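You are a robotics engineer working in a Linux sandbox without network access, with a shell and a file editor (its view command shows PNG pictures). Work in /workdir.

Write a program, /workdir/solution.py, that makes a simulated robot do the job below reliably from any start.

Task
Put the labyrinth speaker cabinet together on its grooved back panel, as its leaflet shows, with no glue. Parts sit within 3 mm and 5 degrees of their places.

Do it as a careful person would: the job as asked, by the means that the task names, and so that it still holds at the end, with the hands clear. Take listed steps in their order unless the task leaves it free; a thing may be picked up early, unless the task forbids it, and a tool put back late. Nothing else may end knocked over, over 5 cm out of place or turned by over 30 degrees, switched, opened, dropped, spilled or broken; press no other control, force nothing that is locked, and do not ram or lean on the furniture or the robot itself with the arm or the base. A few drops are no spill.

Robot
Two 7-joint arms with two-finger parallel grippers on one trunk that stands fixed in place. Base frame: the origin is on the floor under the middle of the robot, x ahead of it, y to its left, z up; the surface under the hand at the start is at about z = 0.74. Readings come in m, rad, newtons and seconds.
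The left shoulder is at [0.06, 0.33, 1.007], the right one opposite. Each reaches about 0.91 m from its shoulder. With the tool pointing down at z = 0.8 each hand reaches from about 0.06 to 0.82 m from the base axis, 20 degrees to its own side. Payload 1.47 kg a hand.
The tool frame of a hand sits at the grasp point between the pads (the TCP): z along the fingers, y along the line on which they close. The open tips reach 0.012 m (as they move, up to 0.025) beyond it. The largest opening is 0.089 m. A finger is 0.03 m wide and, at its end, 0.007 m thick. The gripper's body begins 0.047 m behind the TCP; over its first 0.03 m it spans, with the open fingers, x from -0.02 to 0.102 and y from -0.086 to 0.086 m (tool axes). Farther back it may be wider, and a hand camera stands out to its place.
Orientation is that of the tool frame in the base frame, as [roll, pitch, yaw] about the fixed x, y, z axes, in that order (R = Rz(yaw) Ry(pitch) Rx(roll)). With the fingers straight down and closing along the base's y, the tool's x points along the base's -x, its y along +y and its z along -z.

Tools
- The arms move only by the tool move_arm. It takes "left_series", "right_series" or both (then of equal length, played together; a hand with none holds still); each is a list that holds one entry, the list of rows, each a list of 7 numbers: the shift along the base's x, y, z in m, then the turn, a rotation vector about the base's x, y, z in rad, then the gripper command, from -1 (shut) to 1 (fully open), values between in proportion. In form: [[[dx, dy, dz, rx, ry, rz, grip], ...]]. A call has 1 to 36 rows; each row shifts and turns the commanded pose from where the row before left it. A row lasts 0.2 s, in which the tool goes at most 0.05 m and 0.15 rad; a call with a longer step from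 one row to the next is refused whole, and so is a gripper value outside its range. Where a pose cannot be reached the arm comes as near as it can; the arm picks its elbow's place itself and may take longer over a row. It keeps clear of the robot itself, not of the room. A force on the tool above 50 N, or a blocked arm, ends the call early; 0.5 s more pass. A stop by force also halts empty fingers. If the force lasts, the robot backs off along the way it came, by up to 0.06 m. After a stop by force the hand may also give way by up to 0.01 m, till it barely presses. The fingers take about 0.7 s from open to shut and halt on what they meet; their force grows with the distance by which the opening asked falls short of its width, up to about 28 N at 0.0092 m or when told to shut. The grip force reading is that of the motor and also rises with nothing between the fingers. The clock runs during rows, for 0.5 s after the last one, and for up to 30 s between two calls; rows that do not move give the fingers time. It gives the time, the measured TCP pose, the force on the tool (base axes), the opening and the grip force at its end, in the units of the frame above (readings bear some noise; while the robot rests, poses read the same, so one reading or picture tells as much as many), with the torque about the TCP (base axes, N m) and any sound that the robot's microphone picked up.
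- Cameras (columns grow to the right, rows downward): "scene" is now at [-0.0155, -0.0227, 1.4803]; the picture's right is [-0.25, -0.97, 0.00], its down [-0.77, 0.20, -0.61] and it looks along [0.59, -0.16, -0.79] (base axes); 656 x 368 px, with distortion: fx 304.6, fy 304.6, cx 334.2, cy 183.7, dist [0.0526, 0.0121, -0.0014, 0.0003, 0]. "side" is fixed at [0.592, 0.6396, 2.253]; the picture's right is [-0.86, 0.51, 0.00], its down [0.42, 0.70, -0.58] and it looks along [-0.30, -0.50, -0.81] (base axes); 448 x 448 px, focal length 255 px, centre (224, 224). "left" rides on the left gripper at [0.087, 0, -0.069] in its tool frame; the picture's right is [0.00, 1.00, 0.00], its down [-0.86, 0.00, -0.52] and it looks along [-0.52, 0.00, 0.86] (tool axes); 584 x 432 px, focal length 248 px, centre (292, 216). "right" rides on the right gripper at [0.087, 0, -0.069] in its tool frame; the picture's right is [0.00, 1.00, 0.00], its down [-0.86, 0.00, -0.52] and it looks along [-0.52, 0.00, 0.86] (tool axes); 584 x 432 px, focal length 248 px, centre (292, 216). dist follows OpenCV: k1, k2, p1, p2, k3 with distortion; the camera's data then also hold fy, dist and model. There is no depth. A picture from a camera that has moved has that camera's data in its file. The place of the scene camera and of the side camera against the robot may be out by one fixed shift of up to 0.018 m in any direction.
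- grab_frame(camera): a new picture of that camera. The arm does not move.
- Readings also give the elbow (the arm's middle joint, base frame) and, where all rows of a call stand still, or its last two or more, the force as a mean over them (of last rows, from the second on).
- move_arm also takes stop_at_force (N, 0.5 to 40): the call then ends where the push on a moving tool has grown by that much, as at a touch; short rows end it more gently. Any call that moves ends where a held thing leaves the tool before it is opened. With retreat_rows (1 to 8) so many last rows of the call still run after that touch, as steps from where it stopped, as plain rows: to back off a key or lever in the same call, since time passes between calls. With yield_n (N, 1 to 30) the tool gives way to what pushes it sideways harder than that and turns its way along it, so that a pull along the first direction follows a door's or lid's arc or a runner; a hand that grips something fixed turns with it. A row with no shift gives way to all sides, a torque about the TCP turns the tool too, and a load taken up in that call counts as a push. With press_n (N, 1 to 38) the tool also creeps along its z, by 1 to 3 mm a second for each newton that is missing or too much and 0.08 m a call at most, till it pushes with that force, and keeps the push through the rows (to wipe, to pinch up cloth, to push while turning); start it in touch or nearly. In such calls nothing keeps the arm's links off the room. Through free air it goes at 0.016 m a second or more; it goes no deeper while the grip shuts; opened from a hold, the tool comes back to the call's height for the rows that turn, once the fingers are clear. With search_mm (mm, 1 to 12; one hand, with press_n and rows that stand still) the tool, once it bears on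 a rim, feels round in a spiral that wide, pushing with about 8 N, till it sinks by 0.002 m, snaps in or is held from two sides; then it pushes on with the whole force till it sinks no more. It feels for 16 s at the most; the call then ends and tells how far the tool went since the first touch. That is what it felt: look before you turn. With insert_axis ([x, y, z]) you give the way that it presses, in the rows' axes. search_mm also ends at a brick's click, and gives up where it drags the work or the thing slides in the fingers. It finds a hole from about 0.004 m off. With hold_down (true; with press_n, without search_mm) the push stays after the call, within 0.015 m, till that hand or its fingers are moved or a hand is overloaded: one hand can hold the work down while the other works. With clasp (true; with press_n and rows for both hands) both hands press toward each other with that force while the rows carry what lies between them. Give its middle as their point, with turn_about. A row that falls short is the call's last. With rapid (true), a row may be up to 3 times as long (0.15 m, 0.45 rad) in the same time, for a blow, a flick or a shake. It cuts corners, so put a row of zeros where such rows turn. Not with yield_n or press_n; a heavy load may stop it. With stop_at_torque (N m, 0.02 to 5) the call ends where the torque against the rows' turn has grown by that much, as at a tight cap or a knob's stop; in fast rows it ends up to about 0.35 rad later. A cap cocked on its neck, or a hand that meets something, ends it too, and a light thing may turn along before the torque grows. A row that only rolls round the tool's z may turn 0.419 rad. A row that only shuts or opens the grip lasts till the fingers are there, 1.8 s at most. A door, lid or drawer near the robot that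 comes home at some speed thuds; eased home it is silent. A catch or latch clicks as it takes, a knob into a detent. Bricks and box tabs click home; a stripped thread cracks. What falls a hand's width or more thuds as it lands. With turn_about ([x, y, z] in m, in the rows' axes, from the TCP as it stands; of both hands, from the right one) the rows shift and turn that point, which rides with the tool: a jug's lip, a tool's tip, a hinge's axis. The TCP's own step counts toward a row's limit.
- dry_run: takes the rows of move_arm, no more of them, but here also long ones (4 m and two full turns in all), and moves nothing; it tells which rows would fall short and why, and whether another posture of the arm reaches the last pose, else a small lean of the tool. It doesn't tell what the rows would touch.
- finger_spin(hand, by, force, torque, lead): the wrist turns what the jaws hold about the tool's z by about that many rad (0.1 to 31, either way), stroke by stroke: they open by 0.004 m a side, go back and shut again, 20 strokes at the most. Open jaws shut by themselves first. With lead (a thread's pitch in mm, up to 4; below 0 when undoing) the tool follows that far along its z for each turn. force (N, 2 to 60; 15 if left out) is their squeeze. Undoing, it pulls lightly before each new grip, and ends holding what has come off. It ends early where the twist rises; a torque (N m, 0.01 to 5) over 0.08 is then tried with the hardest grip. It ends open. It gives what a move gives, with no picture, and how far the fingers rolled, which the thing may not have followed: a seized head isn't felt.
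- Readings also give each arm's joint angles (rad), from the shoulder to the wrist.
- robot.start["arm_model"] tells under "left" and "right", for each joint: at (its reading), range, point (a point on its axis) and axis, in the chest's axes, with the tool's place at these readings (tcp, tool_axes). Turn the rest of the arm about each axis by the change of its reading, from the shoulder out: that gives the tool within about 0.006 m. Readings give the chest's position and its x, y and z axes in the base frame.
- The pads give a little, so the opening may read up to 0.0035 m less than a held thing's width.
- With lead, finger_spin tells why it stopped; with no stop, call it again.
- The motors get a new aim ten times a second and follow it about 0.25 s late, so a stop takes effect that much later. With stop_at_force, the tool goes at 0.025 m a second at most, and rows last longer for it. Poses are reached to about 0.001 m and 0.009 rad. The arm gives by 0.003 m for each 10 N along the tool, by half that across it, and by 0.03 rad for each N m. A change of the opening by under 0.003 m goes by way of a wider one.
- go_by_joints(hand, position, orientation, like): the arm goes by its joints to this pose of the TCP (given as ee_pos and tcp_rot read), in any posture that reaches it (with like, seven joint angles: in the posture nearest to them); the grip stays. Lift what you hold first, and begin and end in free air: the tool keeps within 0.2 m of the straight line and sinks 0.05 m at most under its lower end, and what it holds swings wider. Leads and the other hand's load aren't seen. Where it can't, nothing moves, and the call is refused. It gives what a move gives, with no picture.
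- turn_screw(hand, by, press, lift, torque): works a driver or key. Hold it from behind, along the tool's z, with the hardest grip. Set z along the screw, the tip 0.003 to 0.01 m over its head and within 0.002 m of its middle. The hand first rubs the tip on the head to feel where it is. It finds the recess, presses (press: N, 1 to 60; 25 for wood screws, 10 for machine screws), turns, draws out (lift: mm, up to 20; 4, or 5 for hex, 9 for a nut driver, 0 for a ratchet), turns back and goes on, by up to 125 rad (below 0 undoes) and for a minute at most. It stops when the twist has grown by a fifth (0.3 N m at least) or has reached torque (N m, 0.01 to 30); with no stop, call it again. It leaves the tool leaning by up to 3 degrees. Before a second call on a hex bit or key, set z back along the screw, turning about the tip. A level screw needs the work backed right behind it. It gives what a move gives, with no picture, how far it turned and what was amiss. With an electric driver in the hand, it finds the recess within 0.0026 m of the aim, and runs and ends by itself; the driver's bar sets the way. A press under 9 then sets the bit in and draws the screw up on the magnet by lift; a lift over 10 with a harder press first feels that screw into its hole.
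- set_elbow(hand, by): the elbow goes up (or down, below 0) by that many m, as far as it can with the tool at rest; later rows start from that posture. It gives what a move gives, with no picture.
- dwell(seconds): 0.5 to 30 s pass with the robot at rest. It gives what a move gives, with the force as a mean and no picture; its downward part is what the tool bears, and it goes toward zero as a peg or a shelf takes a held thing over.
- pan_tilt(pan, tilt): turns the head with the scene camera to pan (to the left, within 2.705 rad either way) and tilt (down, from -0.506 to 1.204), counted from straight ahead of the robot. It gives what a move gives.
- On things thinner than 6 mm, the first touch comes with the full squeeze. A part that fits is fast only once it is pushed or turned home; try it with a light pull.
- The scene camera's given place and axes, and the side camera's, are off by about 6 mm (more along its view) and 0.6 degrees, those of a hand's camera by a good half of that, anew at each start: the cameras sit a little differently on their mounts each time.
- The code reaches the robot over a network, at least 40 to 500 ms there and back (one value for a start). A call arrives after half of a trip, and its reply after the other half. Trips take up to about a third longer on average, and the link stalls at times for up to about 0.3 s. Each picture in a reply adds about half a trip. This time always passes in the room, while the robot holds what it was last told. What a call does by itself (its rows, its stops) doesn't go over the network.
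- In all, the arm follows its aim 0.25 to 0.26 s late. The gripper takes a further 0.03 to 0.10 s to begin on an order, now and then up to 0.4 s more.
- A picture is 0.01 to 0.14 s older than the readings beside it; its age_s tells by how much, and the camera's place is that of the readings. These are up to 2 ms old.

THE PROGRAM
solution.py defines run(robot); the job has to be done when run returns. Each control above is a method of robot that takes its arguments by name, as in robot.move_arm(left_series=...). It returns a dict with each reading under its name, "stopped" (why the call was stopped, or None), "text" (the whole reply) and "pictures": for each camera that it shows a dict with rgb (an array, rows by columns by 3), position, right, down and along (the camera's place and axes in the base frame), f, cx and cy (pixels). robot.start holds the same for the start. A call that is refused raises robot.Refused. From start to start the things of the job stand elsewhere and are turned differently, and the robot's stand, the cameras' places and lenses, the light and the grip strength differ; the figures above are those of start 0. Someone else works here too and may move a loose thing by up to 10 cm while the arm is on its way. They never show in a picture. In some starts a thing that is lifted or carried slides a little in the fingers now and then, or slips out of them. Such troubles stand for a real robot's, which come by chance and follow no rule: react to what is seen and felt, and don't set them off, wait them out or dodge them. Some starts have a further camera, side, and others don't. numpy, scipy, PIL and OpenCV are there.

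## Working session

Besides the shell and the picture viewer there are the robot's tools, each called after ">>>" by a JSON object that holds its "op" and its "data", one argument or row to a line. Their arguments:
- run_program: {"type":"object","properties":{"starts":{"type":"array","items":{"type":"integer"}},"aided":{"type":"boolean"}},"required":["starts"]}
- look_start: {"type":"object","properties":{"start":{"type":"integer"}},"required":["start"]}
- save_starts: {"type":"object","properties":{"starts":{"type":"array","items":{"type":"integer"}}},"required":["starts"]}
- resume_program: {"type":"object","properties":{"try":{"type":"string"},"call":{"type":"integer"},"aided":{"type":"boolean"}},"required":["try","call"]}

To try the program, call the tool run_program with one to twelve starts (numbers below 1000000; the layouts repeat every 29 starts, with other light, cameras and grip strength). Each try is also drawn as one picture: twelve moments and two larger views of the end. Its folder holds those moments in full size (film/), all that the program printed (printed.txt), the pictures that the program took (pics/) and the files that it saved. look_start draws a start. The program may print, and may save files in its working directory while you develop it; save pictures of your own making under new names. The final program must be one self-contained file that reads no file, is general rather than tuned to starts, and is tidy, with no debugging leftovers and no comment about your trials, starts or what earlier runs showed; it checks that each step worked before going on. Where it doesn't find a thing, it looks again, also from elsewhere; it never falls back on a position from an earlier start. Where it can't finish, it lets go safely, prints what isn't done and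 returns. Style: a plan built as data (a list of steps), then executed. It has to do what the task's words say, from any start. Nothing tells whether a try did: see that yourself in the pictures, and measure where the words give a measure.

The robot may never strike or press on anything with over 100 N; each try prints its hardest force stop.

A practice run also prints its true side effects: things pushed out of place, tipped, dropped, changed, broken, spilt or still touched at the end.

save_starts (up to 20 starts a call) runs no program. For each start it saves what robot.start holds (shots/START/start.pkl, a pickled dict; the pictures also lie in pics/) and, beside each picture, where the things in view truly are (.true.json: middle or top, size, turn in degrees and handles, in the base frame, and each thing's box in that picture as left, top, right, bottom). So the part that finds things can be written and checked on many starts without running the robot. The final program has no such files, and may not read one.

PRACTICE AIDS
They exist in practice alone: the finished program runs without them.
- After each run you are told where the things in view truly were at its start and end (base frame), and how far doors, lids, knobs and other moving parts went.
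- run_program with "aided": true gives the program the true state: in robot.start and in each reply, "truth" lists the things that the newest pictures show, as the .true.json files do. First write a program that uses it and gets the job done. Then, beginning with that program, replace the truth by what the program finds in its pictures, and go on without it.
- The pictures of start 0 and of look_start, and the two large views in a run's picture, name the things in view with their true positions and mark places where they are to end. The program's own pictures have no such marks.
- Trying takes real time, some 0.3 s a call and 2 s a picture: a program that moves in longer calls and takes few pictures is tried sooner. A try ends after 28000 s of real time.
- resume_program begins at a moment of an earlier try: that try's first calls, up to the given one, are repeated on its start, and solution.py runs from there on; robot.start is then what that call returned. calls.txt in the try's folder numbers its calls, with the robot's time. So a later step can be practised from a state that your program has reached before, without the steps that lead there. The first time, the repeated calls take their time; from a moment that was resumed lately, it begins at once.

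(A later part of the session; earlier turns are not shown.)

```bash
cd /workdir && cat src/c_vision.py src/d_search.py
```

```text
# ---------------------------------------------------------------- cameras and edge fitting

CAMERA_MOUNT = pose((0.0867, 0, -0.0693), axes=spin((0, -31.12 * DEG, 0)) @ spin(UP * np.pi / 2))


def finger_reach(opening):
    """How far the fingertips stand beyond the tool point."""
    return 0.0242 - (opening / 2 - 0.005) ** 2 / 0.125


def gripper_boxes(opening):
    """The gripper as (pose, half size) boxes in the tool frame."""
    half, tip = opening / 2 / MM, finger_reach(opening) / MM
    spans = [((-23, 23), (-52, 52), (-75, -47)), ((-48, 33), (-52, 52), (-170, -75)),
             ((60, 102), (-18, 18), (-100, -72))]
    for side in (1, -1):
        for width, thickness, back, front in ((15, 7, 9, 0), (15, 12, 40, 9), (14, 20, 50, 40), (10, 48, 90, 50)):
            spans.append(((-width, width), (side * half, side * (half + thickness)), (tip - back, tip - front)))
    return [(pose(np.mean(s, axis=1) * MM), np.ptp(s, axis=1) * MM / 2) for s in spans]


def first_hit(eye, rays, T, half):
    """The multiple of each ray at which it enters a box, or infinity."""
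    start = apply(inverse(T), eye)
    step = rays @ T[:3, :3]
    step[np.abs(step) < 1e-9] = 1e-9
    a, b = (-half - start) / step, (half - start) / step
    enter, leave = np.minimum(a, b).max(-1), np.maximum(a, b).min(-1)
    return np.where((enter < leave) & (leave > 0), enter, np.inf)


def blocked(eye, points, boxes):
    """Tells for each point whether a box lies between it and the eye."""
    nearest = np.min([first_hit(eye, points - eye, T, half) for T, half in boxes], axis=0)
    return nearest < 1 - 1.5 * MM / np.linalg.norm(points - eye, axis=1)


class View:
    """A picture of a hand's camera, with the state of both hands when it was taken."""

    def __init__(self, arm, picture, arms):
        self.arm = arm
        self.image = np.asarray(picture['rgb'], np.float32)
        self.shade = np.log(cv2.GaussianBlur(self.image, (0, 0), 0.7) + 6)
        self.warmth = self.shade[..., 0] - self.shade[..., 2]
        self.focal = picture['f']
        self.centre = np.array([picture['cx'], picture['cy']]) - 0.5
        self.tools = {a.name: a.T.copy() for a in arms}
        given = np.stack([picture['right'], picture['down'], picture['along']], 1)
        self.tools[arm.name][:3, :3] = spin(turn_of(given)) @ CAMERA_MOUNT[:3, :3].T
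        self.hands = [(self.tools[a.name] @ T, half + 1.5 * MM)
                      for a in arms for T, half in gripper_boxes(a.opening)
                      if a is not arm or T[0, 3] < 0.05]

    @property
    def camera(self):
        return self.tools[self.arm.name] @ self.arm.mount

    def project(self, points):
        q = apply(inverse(self.camera), points)
        return q[..., :2] / np.maximum(q[..., 2:], 1e-3) * self.focal + self.centre

    def in_frame(self, pixels, margin=4):
        return ((pixels[..., 0] > margin) & (pixels[..., 0] < self.image.shape[1] - 1 - margin)
                & (pixels[..., 1] > margin) & (pixels[..., 1] < self.image.shape[0] - 55))

    def sample(self, pixels, image=None):
        pixels = pixels.astype(np.float32)
        return cv2.remap(self.image if image is None else image, pixels[..., 0], pixels[..., 1],
                         cv2.INTER_CUBIC, borderMode=cv2.BORDER_REPLICATE)

    def visible_edges(self, body, others):
        """The body's edge samples that show: body points, pixels, normals and brightness flags."""
        T = body.where(self.tools)
        eye = self.camera[:3, 3]
        rows = body.shape.edges(apply(inverse(T), eye))
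        points, first, second = apply(T, rows[:, :3]), rows[:, 6:9] @ T[:3, :3].T, rows[:, 9:12] @ T[:3, :3].T
        pixels = self.project(points)
        along = unit(self.project(points + rows[:, 3:6] @ T[:3, :3].T * 1e-4) - pixels)
        normals = np.stack([along[:, 1], -along[:, 0]], 1)
        sight = eye - points
        scale = self.focal / (sight ** 2).sum(1)
        widths = [(face * sight).sum(1) * scale * rows[:, column]
                  for face, column in ((first, 12), (second, 13))]
        sliver = ((widths[0] > 0.6) & (widths[0] < 2.5)) | ((widths[1] > 0.6) & (widths[1] < 2.5))
        keep = (np.maximum(*widths) > 2.5) & ~sliver & self.in_frame(pixels)
        keep &= (widths[0] > 0) | (rows[:, 14] == 0)
        boxes = self.hands + [(b.where(self.tools), b.shape.half + 0.5 * MM) for b in others if b is not body]
        keep[keep] = ~blocked(eye, points[keep], boxes)
        return rows[keep, :3], pixels[keep], normals[keep], rows[keep, 14] > 0

    def edge_profiles(self, pixels, normals, bright, reach):
        """Edge strength across each edge sample, at the returned offsets in pixels."""
        step = 0.25 if reach < 3 else 0.5
        offsets = np.arange(-reach - 2, reach + 2.01, step)
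        line = pixels[:, None] + normals[:, None] * offsets[None, :, None]
        along = np.stack([-normals[:, 1], normals[:, 0]], 1)[:, None]
        colours = sum(self.sample(line + along * k) for k in (-1, 0, 1)) / 3
        slope = gaussian_filter1d(colours, 0.65 / step, axis=1, order=1) / step
        strength = np.sqrt((slope ** 2).mean(2))
        strength[bright[:, None] & (slope[..., :2].mean(2) < 0)] = 0
        level = colours.mean(2).mean(1, keepdims=True)
        return offsets, strength / (1.5 + 0.02 * level)

    def find_edges(self, pixels, normals, bright, reach):
        """For each edge sample, the offset of the best edge within reach, and whether there is one."""
        offsets, strength = self.edge_profiles(pixels, normals, bright, reach)
        left, middle, right = strength[:, :-2], strength[:, 1:-1], strength[:, 2:]
        peak = (middle >= left) & (middle > right) & (middle > 1) & (np.abs(offsets[1:-1]) <= reach)
        merit = peak * np.sqrt(middle) * np.exp(-0.5 * (offsets[1:-1] / reach) ** 2)
        pick = np.arange(len(merit)), merit.argmax(1)
        a, b, c = left[pick], middle[pick], right[pick]
        fine = 0.5 * (a - c) / np.minimum(a - 2 * b + c, -1e-6) * (offsets[1] - offsets[0])
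        return offsets[1:-1][pick[1]] + fine, merit[pick] > 0


@dataclass
class Fit:
    support: float
    count: int


ON_TABLE = np.array([0.01, 0.01, 1e-6, 1e-6, 1e-6, 0.1])
IN_HAND = np.array([0.002, 0.0002, 0.002, 0.003, 0.03, 0.003])
FREE = np.array([0.004, 0.004, 0.004, 0.06, 0.06, 0.06])
MOUNT_PLAY = np.array([0.004, 0.004, 0.006, 0.007, 0.007, 0.007])


def fit(body, views, others, play=ON_TABLE, reaches=(6, 4, 3, 2, 1.5, 1.5), calibrate=()):
    """Moves the body with all that it carries till its edges lie on those in the pictures. Its
    play is given in its carrier's axes. The cameras of the arms in calibrate are adjusted too."""
    start = body.T.copy()
    pieces = [body] + [other for other in others if other.carrier is body]
    size = 6 + 6 * len(calibrate)
    prior = np.diag(np.concatenate([play] + [MOUNT_PLAY] * len(calibrate)) ** -2.0)
    axes = np.kron(np.eye(2), start[:3, :3])
    prior[:6, :6] = axes.T @ prior[:6, :6] @ axes
    for reach in reaches:
        slopes, misses, total = [], [], 0
        for view, piece in [(v, p) for v in views for p in pieces]:
            points, pixels, normals, bright = view.visible_edges(piece, others)
            total += len(points)
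            if not len(points):
                continue
            offsets, found = view.find_edges(pixels, normals, bright, reach)
            points, normals = points[found] if piece is body else apply(piece.T, points[found]), normals[found]
            relative = inverse(view.camera) @ body.where(view.tools)
            q = apply(relative, points)
            pull = np.c_[normals, -(normals * q[:, :2]).sum(1) / q[:, 2]] * view.focal / q[:, 2:]
            local = pull @ relative[:3, :3]
            slope = np.zeros((len(points), size))
            slope[:, :6] = np.c_[local, np.cross(points, local)]
            if view.arm in calibrate:
                first = 6 + 6 * calibrate.index(view.arm)
                slope[:, first:first + 6] = -np.c_[pull, np.cross(q, pull)]
            slopes.append(slope)
            misses.append(offsets[found])
        if sum(map(len, misses)) < 6:
            return Fit(0.0, total)
        slope, miss = np.vstack(slopes), np.concatenate(misses)
        moved = [inverse(start) @ body.T] + [inverse(CAMERA_MOUNT) @ arm.mount for arm in calibrate]
        moved = np.concatenate([np.r_[T[:3, 3], turn_of(T)] for T in moved])
        step = np.zeros(size)
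        for scale in np.geomspace(reach / 2, max(reach / 6, 0.3), 6):
            weight = 1 / (1 + ((miss - slope @ step) / scale) ** 2)
            normal = slope.T @ (slope * weight[:, None]) + prior
            step = np.linalg.solve(normal, slope.T @ (miss * weight) - prior @ moved)
        body.T = body.T @ twist(step[:6])
        for i, arm in enumerate(calibrate):
            arm.mount = arm.mount @ twist(step[6 + 6 * i:12 + 6 * i])
    return Fit(np.sum(np.abs(miss - slope @ step) < 0.8) / total, total)


# ---------------------------------------------------------------- searching for things

DIRECTIONS = 12
BENCH = np.array([[0.24, -0.60], [0.96, 0.52]])


class Sight:
    """What a view shows that the known bodies do not account for."""

    def __init__(self, view, known):
        self.view, self.camera = view, view.camera
        height, width = view.warmth.shape
        pixels = grid(np.arange(height), np.arange(width))[:, ::-1].reshape(height, width, 2)
        self.rays = np.dstack([(pixels - view.centre) / view.focal, np.ones((height, width))]) @ self.camera[:3, :3].T
        self.hidden = ~view.in_frame(pixels) | np.isfinite(self.render(view.hands))
        self.depth = self.render([(b.where(view.tools), b.shape.half + 1.5 * MM) for b in known])
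        self.covered = np.isfinite(self.depth)
        self.depth[self.hidden] = 0
        warmth = view.warmth - view.arm.cast
        self.tint = WOOD * (warmth > 0.22) + BLUE * (warmth < -0.3)
        self.distance = self.edge_distances(known)

    def render(self, boxes):
        depth = np.full(self.rays.shape[:2], np.inf)
        for T, half in boxes:
            corners = self.view.project(apply(T, grid(*[(-1, 1)] * 3) * half))
            (x0, y0), (x1, y1) = np.clip([corners.min(0), corners.max(0) + 2], 0, depth.shape[::-1]).astype(int)
            window = np.s_[y0:y1, x0:x1]
            depth[window] = np.minimum(depth[window], first_hit(self.camera[:3, 3], self.rays[window], T, half))
        return depth

    def edge_distances(self, known):
        """For each direction, every pixel's distance to the nearest unexplained edge of that direction."""
        layers = np.dstack([self.view.shade.mean(2), 1.5 * self.view.warmth])
        slopes = [cv2.Sobel(layers, cv2.CV_32F, *order) * 500 for order in ((1, 0), (0, 1))]
        stronger = np.argmax(slopes[0] ** 2 + slopes[1] ** 2, axis=2)[..., None]
        dx, dy = [np.take_along_axis(s, stronger, 2)[..., 0] for s in slopes]
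        edges = cv2.Canny(dx.astype(np.int16), dy.astype(np.int16), 100, 200, L2gradient=True) > 0
        explained = np.zeros(edges.shape, np.uint8)
        for body in known:
            _, pixels, normals, _ = self.view.visible_edges(body, known)
            along = normals[:, ::-1] * (2.5, -2.5)
            cv2.polylines(explained, np.round(np.stack([pixels - along, pixels + along], 1)).astype(np.int32), False, 1, 3)
        edges &= (explained == 0) & ~self.hidden
        angle = np.arctan2(dx, -dy)
        off = [np.abs(wrap(angle - np.pi * k / DIRECTIONS, np.pi)) > 16 * DEG for k in range(DIRECTIONS)]
        return np.array([cv2.distanceTransform((o | ~edges).astype(np.uint8), cv2.DIST_L2, 3) for o in off])

    def locate(self, points):
        """Pixel indices of points in the camera's frame, and whether the points would show."""
        pixels = points[..., :2] / np.maximum(points[..., 2:], 1e-3) * self.view.focal + self.view.centre
        column, row = np.moveaxis(np.clip(pixels + 0.5, 0, np.array(self.depth.shape[::-1]) - 1).astype(int), -1, 0)
        return row, column, (points[..., 2] > 0.02) & (points[..., 2] < self.depth[row, column] + 4 * MM)

    def colour_votes(self, shape, poses):
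        """For each pose, the shares of the body that show its colour anew, its colour at all, and another one."""
        relative = inverse(self.camera) @ poses
        row, column, shows = self.locate(shape.core @ relative[:, :3, :3].swapaxes(1, 2) + relative[:, None, :3, 3])
        right = self.tint[row, column] == shape.tint
        return np.array([shows & right & ~self.covered[row, column], shows & right, shows & ~right]).mean(2)

    def edge_votes(self, shape, poses, blur):
        """For each pose, by how much the edges that are found outweigh those that are missing."""
        rows = shape.rows[np.linspace(0, len(shape.rows) - 1, 120).astype(int)]
        relative = inverse(self.camera) @ poses
        turn, shift = relative[:, :3, :3].swapaxes(1, 2), relative[:, None, :3, 3]
        points, tangents = rows[:, :3] @ turn + shift, rows[:, 3:6] @ turn
        facing = np.minimum(((rows[:, 6:9] @ turn) * points).sum(2), ((rows[:, 9:12] @ turn) * points).sum(2)) < 0
        row, column, shows = self.locate(points)
        heading = tangents[..., :2] * points[..., 2:] - points[..., :2] * tangents[..., 2:]
        direction = np.round(np.arctan2(heading[..., 1], heading[..., 0]) / np.pi * DIRECTIONS).astype(int)
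        miss = self.distance[direction % DIRECTIONS, row, column] / (0.7 + blur * self.view.focal / np.abs(points[..., 2]))
        return ((np.exp(-0.5 * miss ** 2) - 0.3) * (shows & facing)).mean(1)


def rate(shape, poses, sights, blur):
    total = np.zeros(len(poses))
    for sight in sights:
        new, _, wrong = sight.colour_votes(shape, poses)
        total += sight.edge_votes(shape, poses, blur) + 0.2 * new - 0.5 * wrong
    return total


def in_batches(function, poses):
    return np.concatenate([function(poses[i:i + 4000]) for i in range(0, len(poses), 4000)] or [[]])


def scatter(shape, axes, height, sights, step, area=BENCH):
    """The poses on a grid, turned every way about the vertical, at which the colours fit the shape."""
    places = grid(np.arange(*area[:, 0], step), np.arange(*area[:, 1], step), [height])
    radius = np.linalg.norm(shape.half[:2])
    seen, refuted = np.zeros((2, len(places)), bool)
    for sight in sights:
        row, column, shows = sight.locate(apply(inverse(sight.camera), places))
        right = cv2.dilate((sight.tint == shape.tint).astype(np.uint8), np.ones((9, 9)))[row, column] > 0
        seen |= shows & right
        refuted |= shows & ~right
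    places = places[seen & ~refuted]
    yaws = np.linspace(0, 2 * np.pi, 2 * int(np.pi * radius / step + 6), endpoint=False)
    poses = np.tile(np.eye(4), (len(places), len(yaws), 1, 1))
    poses[..., :3, :3] = spin(np.outer(yaws, UP)) @ axes
    poses[..., :3, 3] = places[:, None]
    poses = poses.reshape(-1, 4, 4)

    def coloured(batch):
        _, right, wrong = sum(sight.colour_votes(shape, batch) for sight in sights)
        return (right > 0.3) & (wrong < 0.3 * right)

    return poses[in_batches(coloured, poses) > 0]


def distinct(shape, poses, scores, count, apart):
    """The best poses that lie apart from each other."""
    order, chosen = np.argsort(-scores)[:5000], []
    corners = shape.corners @ poses[order, :3, :3].swapaxes(1, 2) + poses[order, None, :3, 3]
    while len(order) and len(chosen) < count:
        chosen.append(order[0])
        away = np.linalg.norm(corners - corners[0], axis=2).max(1) > apart
        order, corners = order[away], corners[away]
    return poses[chosen], scores[chosen]


def climb(shape, poses, sights, step, freedom=(1, 1, 0, 0, 0, 1), count=40):
    """Improves the best poses by ever smaller random changes, and returns them with their scores."""
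    random = np.random.default_rng(0)
    scores = in_batches(lambda batch: rate(shape, batch, sights, step * 0.7), poses)
    poses, scores = distinct(shape, poses, scores, count, 2 * step)
    for size in np.geomspace(step * 0.6, 0.7 * MM, 7) if len(poses) else ():
        change = random.normal(size=(len(poses), 30, 6)) * size * freedom
        change[:, 0] = 0
        trials = np.repeat(poses[:, None], 30, axis=1)
        trials[..., :3, :3] = spin(change[..., 3:].reshape(-1, 3) / shape.half.max()).reshape(-1, 30, 3, 3) @ trials[..., :3, :3]
        trials[..., :3, 3] += change[..., :3]
        rated = rate(shape, trials.reshape(-1, 4, 4), sights, max(size, MM)).reshape(-1, 30)
        poses, scores = trials[np.arange(len(poses)), rated.argmax(1)], rated.max(1)
    return distinct(shape, poses, scores, count, 4 * MM)
```

```bash
cd /workdir && cat src/e_arm.py src/f_plan.py
```

```text
# ---------------------------------------------------------------- arms

WIDEST = 0.089


class Arm:
    """One arm. T is the measured pose of its tool and aim the pose that it was last sent to."""

    def __init__(self, robot, name, report):
        self.robot, self.name, self.report = robot, name, report
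        self.side = 1 if name == 'left' else -1
        self.shoulder = np.array([0.06, 0.33 * self.side, 1.007])
        self.parking = pose((0.42, 0.58 * self.side, 1.06), axes=tool_axes(150 * DEG * self.side))
        self.mount = CAMERA_MOUNT.copy()
        self.cast = 0.0
        self.read(robot.start)
        self.aim = self.T.copy()
        self.grip = WIDEST
        self.load = self.grasp = None

    def read(self, reply):
        def get(key):
            return np.array(reply[f'{self.name}_{key}'], float)

        self.T = pose(get('ee_pos'), axes=Rotation.from_euler('xyz', get('tcp_rot')).as_matrix())
        self.force = get('mean force' if f'{self.name}_mean force' in reply else 'contact_force')
        self.torque = get('torque')
        self.opening = float(get('gripper_width'))
        self.joints = get('joint angles')

    def where(self, tools=None):
        return self.T if tools is None else tools[self.name]

    def wrist_offset(self, T):
        return T[..., :3, 3] - 0.247 * T[..., :3, 2] - self.shoulder

    def bearing(self, T):
        offset = self.wrist_offset(T)
        return np.arctan2(offset[..., 1], offset[..., 0])

    def wrist_angle(self, T):
        """Roughly the last joint's angle at this pose."""
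        return wrap(self.side * (heading_of(T) - self.bearing(T)) - np.pi + 0.25)

    def spare_reach(self, T):
        """How far the arm is from being stretched at this pose."""
        offset = self.wrist_offset(T)
        along = (offset * T[..., :3, 2]).sum(-1)
        across = np.sqrt(np.maximum((offset ** 2).sum(-1) - along ** 2, 0))
        return 0.649 - np.hypot(along, across - 0.076)

    def strain(self, T):
        """How awkward these tool poses are for the arm; infinite where it cannot take them."""
        spare, wrist = self.spare_reach(T), np.abs(self.wrist_angle(T))
        lean = np.arccos(np.clip(-T[..., 2, 2], -1, 1))
        cost = 40 * np.maximum(0.06 - spare, 0) + 3 * np.maximum(wrist - 2.2, 0) + 2 * lean ** 2
        near = np.hypot(*np.moveaxis(self.wrist_offset(T), -1, 0)[:2]) < 0.2
        return np.where((spare < 0.006) | (wrist > 2.8) | (lean > 66 * DEG) | near, np.inf, cost)

    def within_reach(self, T, spare=0.005):
        inward = -unit(self.wrist_offset(T) * (1, 1, 0))
        for _ in range(150):
            if self.spare_reach(T) >= spare:
                break
            T = shifted(T, inward * 2 * MM)
        return T

    def rows(self, poses):
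        grip = float(np.clip(2 * self.grip / WIDEST - 1, -1, 1))
        rows = [[float(v) for v in np.concatenate(gap(a, b))] + [grip] for a, b in zip([self.aim] + poses, poses)]
        return {f'{self.name}_series': [rows]}

    def can_follow(self, poses):
        poses = poses[::-1][::len(poses) // 36 + 1][::-1]
        return 'fall short' not in self.robot.dry_run(**self.rows(poses))['text']

    def send(self, poses, still=2, **options):
        """Leads the tool through the poses, a row each. Returns why it stopped, or None."""
        path = [self.aim]
        for T in poses:
            shift, turn = gap(path[-1], T)
            count = int(max(np.linalg.norm(shift) / 0.049, np.linalg.norm(turn) / 0.149)) + 1
            path += [pose(T[:3, 3] - shift * s, axes=spin(-turn * s) @ T[:3, :3]) for s in np.arange(count)[::-1] / count]
        path = path[1:] + path[-1:] * still
        for first in range(0, len(path), 36):
            batch = path[first:first + 36]
            stop = self.take(self.robot.move_arm(**self.rows(batch), **options), batch[-1], 'press_n' in options)
            if stop:
                return stop
        return None

    def take(self, reply, goal, pressed=False):
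        """Takes in the reply to a move. Returns why the tool stopped short of its goal, or None."""
        self.report(reply)
        shift, turn = gap(self.T, goal)
        astray = not pressed and (np.linalg.norm(shift) > 8 * MM or np.linalg.norm(turn) > 0.05)
        stop = reply['stopped'] or ('fell short' if astray else None)
        self.aim = self.T.copy() if stop or pressed else goal
        if self.load and ('left the tool' in str(stop) or self.opening < max(self.grasp.width - 5 * MM, 1.5 * MM)):
            raise Missing(self.let_go(), 'slipped from the fingers')
        return stop

    def let_go(self):
        part, self.load = self.load, None
        part.pass_to(None)
        return part

    def line(self, start, goal, speed=0.04, laps=0):
        heading, lean = heading_of(start), lean_of(start)
        turn, bend = wrap(heading_of(goal) - heading) + 2 * np.pi * laps, lean_of(goal) - lean
        shift = goal[:3, 3] - start[:3, 3]
        steps = max(np.linalg.norm(shift) / speed, (abs(turn) + np.linalg.norm(bend)) / min(0.14, 6 * speed))
        count = int(np.ceil(steps - 1e-3))
        return [pose(start[:3, 3] + shift * s, axes=tool_axes(heading + turn * s, lean + bend * s))
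                for s in np.arange(1, count + 1) / max(count, 1)]

    def swing(self, start, goal):
        """The path to a pose, turning the way round that the wrist allows."""
        now = self.joints[6] + wrap(self.wrist_angle(start) - self.joints[6])
        turn = wrap(heading_of(goal) - heading_of(start)) - self.bearing(goal) + self.bearing(start)
        laps = np.round((self.wrist_angle(goal) - now - self.side * turn) / (2 * np.pi))
        return self.line(start, goal, laps=self.side * laps)

    def move(self, goal, speed=0.02, **options):
        return self.send(self.line(self.aim, goal, speed), **options)

    def feel(self, goal, force):
        """Goes slowly towards a pose, and tells whether something stopped it on the way."""
        return self.move(goal, 0.004, still=1, stop_at_force=force) is not None

    def settle(self, goal, tolerance=0.6 * MM, lever=0.05, tries=4):
        """Corrects the tool's pose by its readings till it is within the tolerance."""
        self.move(goal, 0.008, still=1, stop_at_force=6)
        for _ in range(tries):
            shift, turn = gap(self.T, goal)
            if max(np.linalg.norm(shift), lever * np.linalg.norm(turn)) < tolerance:
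                break
            self.aim = pose(goal[:3, 3] - 0.8 * shift, axes=spin(-0.8 * turn) @ goal[:3, :3])
            self.send([goal], still=1)

    def fly(self, goal):
        """Goes to a pose in free air by the joints, into a posture with the elbow up and out."""
        posture = [-self.side * float(self.bearing(goal)) - 0.45, 0.6, 0.65, 1.7, -0.35, 1.2, float(self.wrist_angle(goal))]
        angles = Rotation.from_matrix(goal[:3, :3]).as_euler('xyz')
        try:
            reply = self.robot.go_by_joints(hand=self.name, position=goal[:3, 3].tolist(),
                                            orientation=angles.tolist(), like=posture)
        except self.robot.Refused:
            return 'out of reach'
        return self.take(reply, goal)

    def set_grip(self, opening):
        self.grip = opening
        return self.send([], still=3)


# ---------------------------------------------------------------- choosing grasps

@dataclass(frozen=True, eq=False)
class Grasp:
    """The tool's pose T on a part. Only a fitting grasp serves to put the part in its place."""
    T: np.ndarray
    width: float
    opening: float
    cost: float
    fitting: bool
    square: bool


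def pinches(shape, closing, approach, anchors, depth, pitches, spare, cost=0.0, fitting=False, width=None):
    """Grasps whose fingers enter at the anchors (mm) and reach so deep, pitched about the pads."""
    width = width or 2 * shape.half[closing]
    found = []
    for anchor in np.array(anchors) * MM:
        pads = anchor + np.array(approach) * depth * MM / 2
        for pitch, flip in grid(pitches, (1, -1)):
            z, y = spin(AXES[closing] * pitch * DEG) @ approach, AXES[closing] * flip
            T = pose(pads + z * (depth * MM / 2 - finger_reach(width)), axes=np.stack([np.cross(y, z), y, z], 1))
            body = gripper_points(width)[gripper_points(width)[:, 2] < -0.04]
            if box_distance(apply(T, body), np.eye(4), shape.half).min() > 5 * MM:
                off_centre = np.linalg.norm(np.cross(anchor, approach))
                found.append(Grasp(T, width, width + spare * MM, cost + abs(pitch) / 60 + 15 * off_centre,
                                   fitting, pitch == 0))
    return found


@lru_cache(None)
def gripper_points(opening):
    """Points on the gripper and the wrist, in the tool frame."""
    clouds = []
    for T, half in gripper_boxes(opening) + [(pose((0, 0, -0.24)), np.array([0.055, 0.055, 0.07]))]:
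        spacing = 8 * MM if T[2, 3] > -0.03 else 16 * MM if T[2, 3] > -0.1 else 32 * MM
        points = grid(*[np.linspace(-h, h, int(np.ceil(2 * h / spacing)) + 1) for h in half])
        clouds.append(apply(T, points[(np.abs(points) > half - 1e-6).any(1)]))
    return np.vstack(clouds)


def board_grasps(shape):
    x, y, z = shape.half / MM
    along = [s for s in (0, 12, -12, 26, -26, 45, -45) if abs(s) < x - 12]
    grasps = pinches(shape, 1, -UP, [(s, 0, z) for s in along], 25, (0, 15, -15, 30, -30), 18, fitting=True)
    grasps += pinches(shape, 1, -AXES[0], [(x, 0, 0)], 25, (0, 30, -30), 18, cost=1.5)
    grasps += pinches(shape, 2, -AXES[1], [(s, y, 0) for s in (0, 28, -28)], 2 * y - 1.5, (0,), 18, cost=1)
    if shape is LONG_WALL:
        grasps += pinches(shape, 1, UP, [(s, 0, -z) for s in along[::2]], 25, (0, 30, -30), 18, cost=1)
    return grasps


def damper_grasps():
    pitches = (0, 15, -15, 30, -30, 45, -45, 60, -60)
    return (pinches(DAMPER, 1, -UP, [(0, 0, 23)], 30, pitches, 16, fitting=True)
            + pinches(DAMPER, 1, -AXES[0], [(19.5, 0, 0)], 28, pitches[:7], 16)
            + pinches(DAMPER, 0, -UP, [(0, 0, 23)], 30, pitches, 18))


def dowel_grasps():
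    return (pinches(DOWEL, 1, -UP, [(0, 0, 15)], 12, (0, 12, -12, 24, -24), 16, fitting=True)
            + pinches(DOWEL, 1, -AXES[0], [(3, 0, 19)], 5, (0,), 14)
            + pinches(DOWEL, 1, -AXES[0], [(3, 0, 0)], 5, (0,), 14, cost=3))


def baffle_grasps():
    return [grasp for depth, cost in ((15, 0), (10.5, 1))
            for grasp in pinches(BAFFLE, 0, -UP, [(109.35, 0, 6)], depth, (0,), 13, cost, True, 21.3 * MM)]


def turns(*vectors):
    return [pose(axes=spin(np.array(v) * DEG)) for v in vectors]


@dataclass
class Handling:
    """How a kind of part may be held, the turns that leave it alike, and how it may be set down."""
    grasps: list
    symmetries: list
    stances: list


FLIPS = turns((0, 0, 0), (0, 0, 180), (180, 0, 0), (0, 180, 0))
HANDLING = {
    DIVIDER: Handling(board_grasps(DIVIDER), FLIPS, FLIPS[:1]),
    SHORT_WALL: Handling(board_grasps(SHORT_WALL), FLIPS, FLIPS[:1]),
    LONG_WALL: Handling(board_grasps(LONG_WALL), FLIPS[:2], FLIPS[:1]),
    DAMPER: Handling(damper_grasps(), [a @ b for a in FLIPS for b in turns((0, 0, 0), (90, 0, 0))],
                     turns((0, 0, 0), (0, 90, 0))),
    DOWEL: Handling(dowel_grasps(), [a @ b for a in turns(*[(0, 0, k) for k in range(0, 360, 30)]) for b in FLIPS[::2]],
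                    turns((0, 90, 0))),
    BAFFLE: Handling(baffle_grasps(), FLIPS[:1], turns((0, 0, 0), (0, 0, 180))),
}


class Clutter:
    """A map of how deep each point of the table lies within things that are not part of the kit."""
    origin, cell, size = np.array([0.3, -0.7]), 0.005, (170, 260)

    def __init__(self, sights):
        cells = grid(*map(np.arange, self.size), [0]) * self.cell + np.r_[self.origin, TABLE]
        free, seen = np.zeros((2, len(cells)), bool)
        for sight in sights:
            row, column, shows = sight.locate(apply(inverse(sight.camera), cells))
            warmth = cv2.GaussianBlur(sight.view.warmth, (0, 0), 1)[row, column] - sight.view.arm.cast
            usable = ~sight.hidden[row, column]
            free |= usable & (warmth < 0.06)
            seen |= usable & shows & ~sight.covered[row, column]
        taken = (~free & (seen | (cells[:, 0] > 0.85))).reshape(self.size).astype(np.uint8)
        taken = cv2.morphologyEx(cv2.morphologyEx(taken, cv2.MORPH_OPEN, np.ones((5, 5))), cv2.MORPH_CLOSE, np.ones((7, 7)))
        self.depth = (cv2.distanceTransform(taken, cv2.DIST_L2, 3) - cv2.distanceTransform(1 - taken, cv2.DIST_L2, 3)) * self.cell

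    def depth_at(self, points):
        index = np.clip((points[..., :2] - self.origin) / self.cell + 0.5, 0, np.array(self.size) - 1).astype(int)
        return self.depth[index[..., 0], index[..., 1]]

    def cost(self, points):
        """Reaching over clutter costs a little, and much where it is low enough to touch what leans back."""
        depth, height = self.depth_at(points), points[..., 2] - TABLE
        over = np.where(height < 0.26, depth + 0.01, 0).max(-1)
        return 25 * np.maximum(over, 0) + 400 * np.maximum((depth + 0.003 - 0.5 * height).max(-1), 0)


def clearance(points, bodies):
    """For each cloud of points, its distance from the table and the bodies, up to 3 cm."""
    nearest = np.minimum(points[..., 2].min(-1) - TABLE, 0.03)
    for body in bodies:
        T, half = body.where(), body.shape.half
        near = (np.abs(points - T[:3, 3]) < np.abs(T[:3, :3]) @ half + 0.03).all(-1)
        distance = np.full(near.shape, np.inf)
        distance[near] = box_distance(points[near], T, half)
        nearest = np.minimum(nearest, distance.min(-1))
    return nearest


SET_DOWN_COST, HANDOVER_COST = 7.0, 12.0


class Planner:
    """Finds the cheapest way for the hands to get a part to one of its entries. An entry is a list
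    of poses of the part that one hand must be able to pass through."""

    def __init__(self, bench, part, entries):
        self.bench, self.part, self.entries = bench, part, entries
        self.handling = HANDLING[part.shape]
        self.symmetries = np.array(self.handling.symmetries)
        self.obstacles = [body for body in bench.bodies if body is not part]
        self.grasps = list(self.handling.grasps)
        if isinstance(part.carrier, Arm):
            self.grasps.append(replace(part.carrier.grasp, T=inverse(part.T), square=False))
        self.own = np.array([grasp.cost for grasp in self.grasps])
        self.direct = {arm: self.entry_costs(arm) for arm in bench.arms}
        self.value = {arm: self.direct[arm].min((1, 2)) for arm in bench.arms}
        self.stands = self.meetings = None

    def costs(self, arm, poses, spare=None):
        """The costs of holding the part at the poses, by grasp, pose and symmetry."""
        table = []
        for grasp in self.grasps:
            tools = np.array(poses)[:, None] @ self.symmetries @ grasp.T
            cost = arm.strain(tools)
            cloud = gripper_points(grasp.opening if spare is None else grasp.width + spare)
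            shut = gripper_points(grasp.width)
            cloud = np.vstack([cloud, shut[shut[:, 2] > cloud[:, 2].max()]])
            points = apply(tools[np.isfinite(cost)], cloud)
            room = clearance(points, self.obstacles)
            cost[np.isfinite(cost)] += (np.where(room < 0.7 * MM, np.inf, 2 * np.maximum(1 - room / (7 * MM), 0) ** 2)
                                        + self.bench.clutter.cost(points))
            table.append(cost)
        return np.array(table)

    def entry_costs(self, arm):
        costs = np.stack([self.costs(arm, entry, 8 * MM).mean(1) for entry in self.entries], 1)
        costs[[not grasp.fitting for grasp in self.grasps]] = np.inf
        return costs

    def free_stands(self):
        """Poses at which the part could stand on a free piece of the table between the hands."""
        shape, found = self.part.shape, []
        places = grid(np.arange(0.33, 0.7, 0.03), np.arange(-0.3, 0.31, 0.03), [TABLE])
        surface = grid(*[np.linspace(-h, h, int(h / 0.005) + 2) for h in shape.half])
        for stance in self.handling.stances:
            for yaw in np.arange(6) * 30 * DEG:
                poses = np.array([pose(p + UP * shape.depth_below(stance), yaw) @ stance for p in places])
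                points = apply(poses, surface)
                room = np.min([box_distance(points, b.where(), b.shape.half).min(1) for b in self.obstacles]
                              + [-self.bench.clutter.depth_at(points).max(1), points[..., 0].min(1) - 0.27], axis=0)
                merit = 3 * np.minimum(room, 0.07) - np.linalg.norm(places[:, :2] - (0.46, 0), axis=1) * 0.5
                found += list(distinct(shape, poses[room > 0.02], merit[room > 0.02], 3, 0.1)[0])
        return found

    def find_meetings(self, place):
        """For each hand and grasp, the ways to offer the part: (cost, other grasp, symmetry, pose)."""
        meetings = {arm: [[] for _ in self.grasps] for arm in self.bench.arms}
        for i, given in enumerate(self.grasps):
            boxes = gripper_boxes(given.opening)
            for j, taken in enumerate(self.grasps):
                tools = self.symmetries @ taken.T
                chosen = np.flatnonzero(taken.square & (np.abs(tools[:, :3, 2] @ given.T[:3, 2] + 0.1) < 0.45))
                points = apply(inverse(given.T) @ tools[chosen], gripper_points(taken.opening))
                rooms = np.min([box_distance(points, T, half).min(-1) for T, half in boxes], axis=0)
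                for k, room in zip(chosen[rooms > 3 * MM], rooms[rooms > 3 * MM]):
                    for giver, taker in (self.bench.arms, self.bench.arms[::-1]):
                        poses = offers(given.T, tools[k], giver, place)
                        cost = giver.strain(poses @ given.T) + taker.strain(poses @ tools[k]) + max(2 - room / 0.006, 0)
                        meetings[giver][i].append((cost.min(), j, k, poses[cost.argmin()]))
        return meetings

    def allow_regrasps(self, handovers):
        """Lowers the value of each grasp by what setting the part down or handing it over can gain."""
        arms = self.bench.arms
        if self.stands is None:
            self.stands = self.free_stands()
            self.standing = {arm: self.costs(arm, self.stands) for arm in arms}
        if handovers and self.meetings is None:
            self.meetings = self.find_meetings(np.r_[self.stands[0][:2, 3], 0.92])
        for _ in range(3):
            self.onward = SET_DOWN_COST + np.min([(self.standing[arm].min(2) + (self.own + self.value[arm])[:, None])
                                                  [:len(self.handling.grasps)].min(0) for arm in arms], axis=0)
            for arm in arms:
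                self.value[arm] = np.minimum(self.value[arm], (self.standing[arm].min(2) + self.onward).min(1))
                for i in range(len(self.grasps)) if self.meetings else ():
                    self.value[arm][i] = min(self.value[arm][i], self.best_meeting(arm, i)[0])

    def best_meeting(self, arm, i):
        value = self.value[self.bench.other(arm)]
        options = [(cost + HANDOVER_COST + self.own[j] + value[j], j, k, T) for cost, j, k, T in self.meetings[arm][i]]
        return min(options, key=lambda option: option[0], default=(np.inf,))

    def widen_until(self, total):
        for limit, handovers in ((SET_DOWN_COST + 3, False), (SET_DOWN_COST + HANDOVER_COST + 3, True)):
            if total() > limit:
                self.allow_regrasps(handovers)
        if not np.isfinite(total()):
            raise Trouble(f'found no way to hold the {self.part.shape.name}')

    def choose_pick(self):
        """The hand, the grasp and the symmetry with which to pick the part up."""
        arms = self.bench.arms
        costs = np.array([self.costs(arm, [self.part.where()])[:, 0] for arm in arms])
        for a, arm in enumerate(arms):
            tools = self.part.where() @ self.symmetries @ np.array([grasp.T for grasp in self.grasps])[:, None]
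            costs[a] += self.bench.bad_luck(arm, tools)

        def totals():
            return costs + np.array([self.own + self.value[arm] for arm in arms])[..., None]

        self.widen_until(lambda: totals().min())
        a, i, k = np.unravel_index(totals().argmin(), costs.shape)
        return arms[a], self.grasps[i], self.symmetries[k]

    def choose_move(self):
        """What the hand that holds the part does next, as the name of a move and its arguments."""
        arm = self.part.carrier
        direct = self.direct[arm][-1]
        self.widen_until(lambda: self.value[arm][-1] - 4)
        if direct.min() <= self.value[arm][-1]:
            entry, k = np.unravel_index(direct.argmin(), direct.shape)
            return 'enter', self.symmetries[k], entry
        costs = self.standing[arm][-1] + self.onward[:, None]
        if self.meetings is None or costs.min() <= self.best_meeting(arm, -1)[0]:
            stand, k = np.unravel_index(costs.argmin(), costs.shape)
            return 'set down', self.symmetries[k], self.stands[stand]
        _, j, k, T = self.best_meeting(arm, -1)
        return 'hand over', self.symmetries[k], (self.grasps[j], T @ self.symmetries[k])


def offers(given, taken, giver, place):
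    """Poses of a part at which two hands with these grasps lean alike, each from its own side."""
    down, across = unit(given[:3, 2] + taken[:3, 2]), unit(given[:3, 2] - taken[:3, 2])
    own = np.stack([across, down, np.cross(across, down)], 1)
    poses = []
    for yaw in (0, 0.5, -0.5):
        pointing = spin(UP * yaw) @ (0, -giver.side, 0)
        axes = np.stack([pointing, -UP, np.cross(pointing, -UP)], 1) @ own.T
        poses.append(pose(place - axes @ (given[:3, 3] + taken[:3, 3]) / 2, axes=axes))
    return np.array(poses)
```

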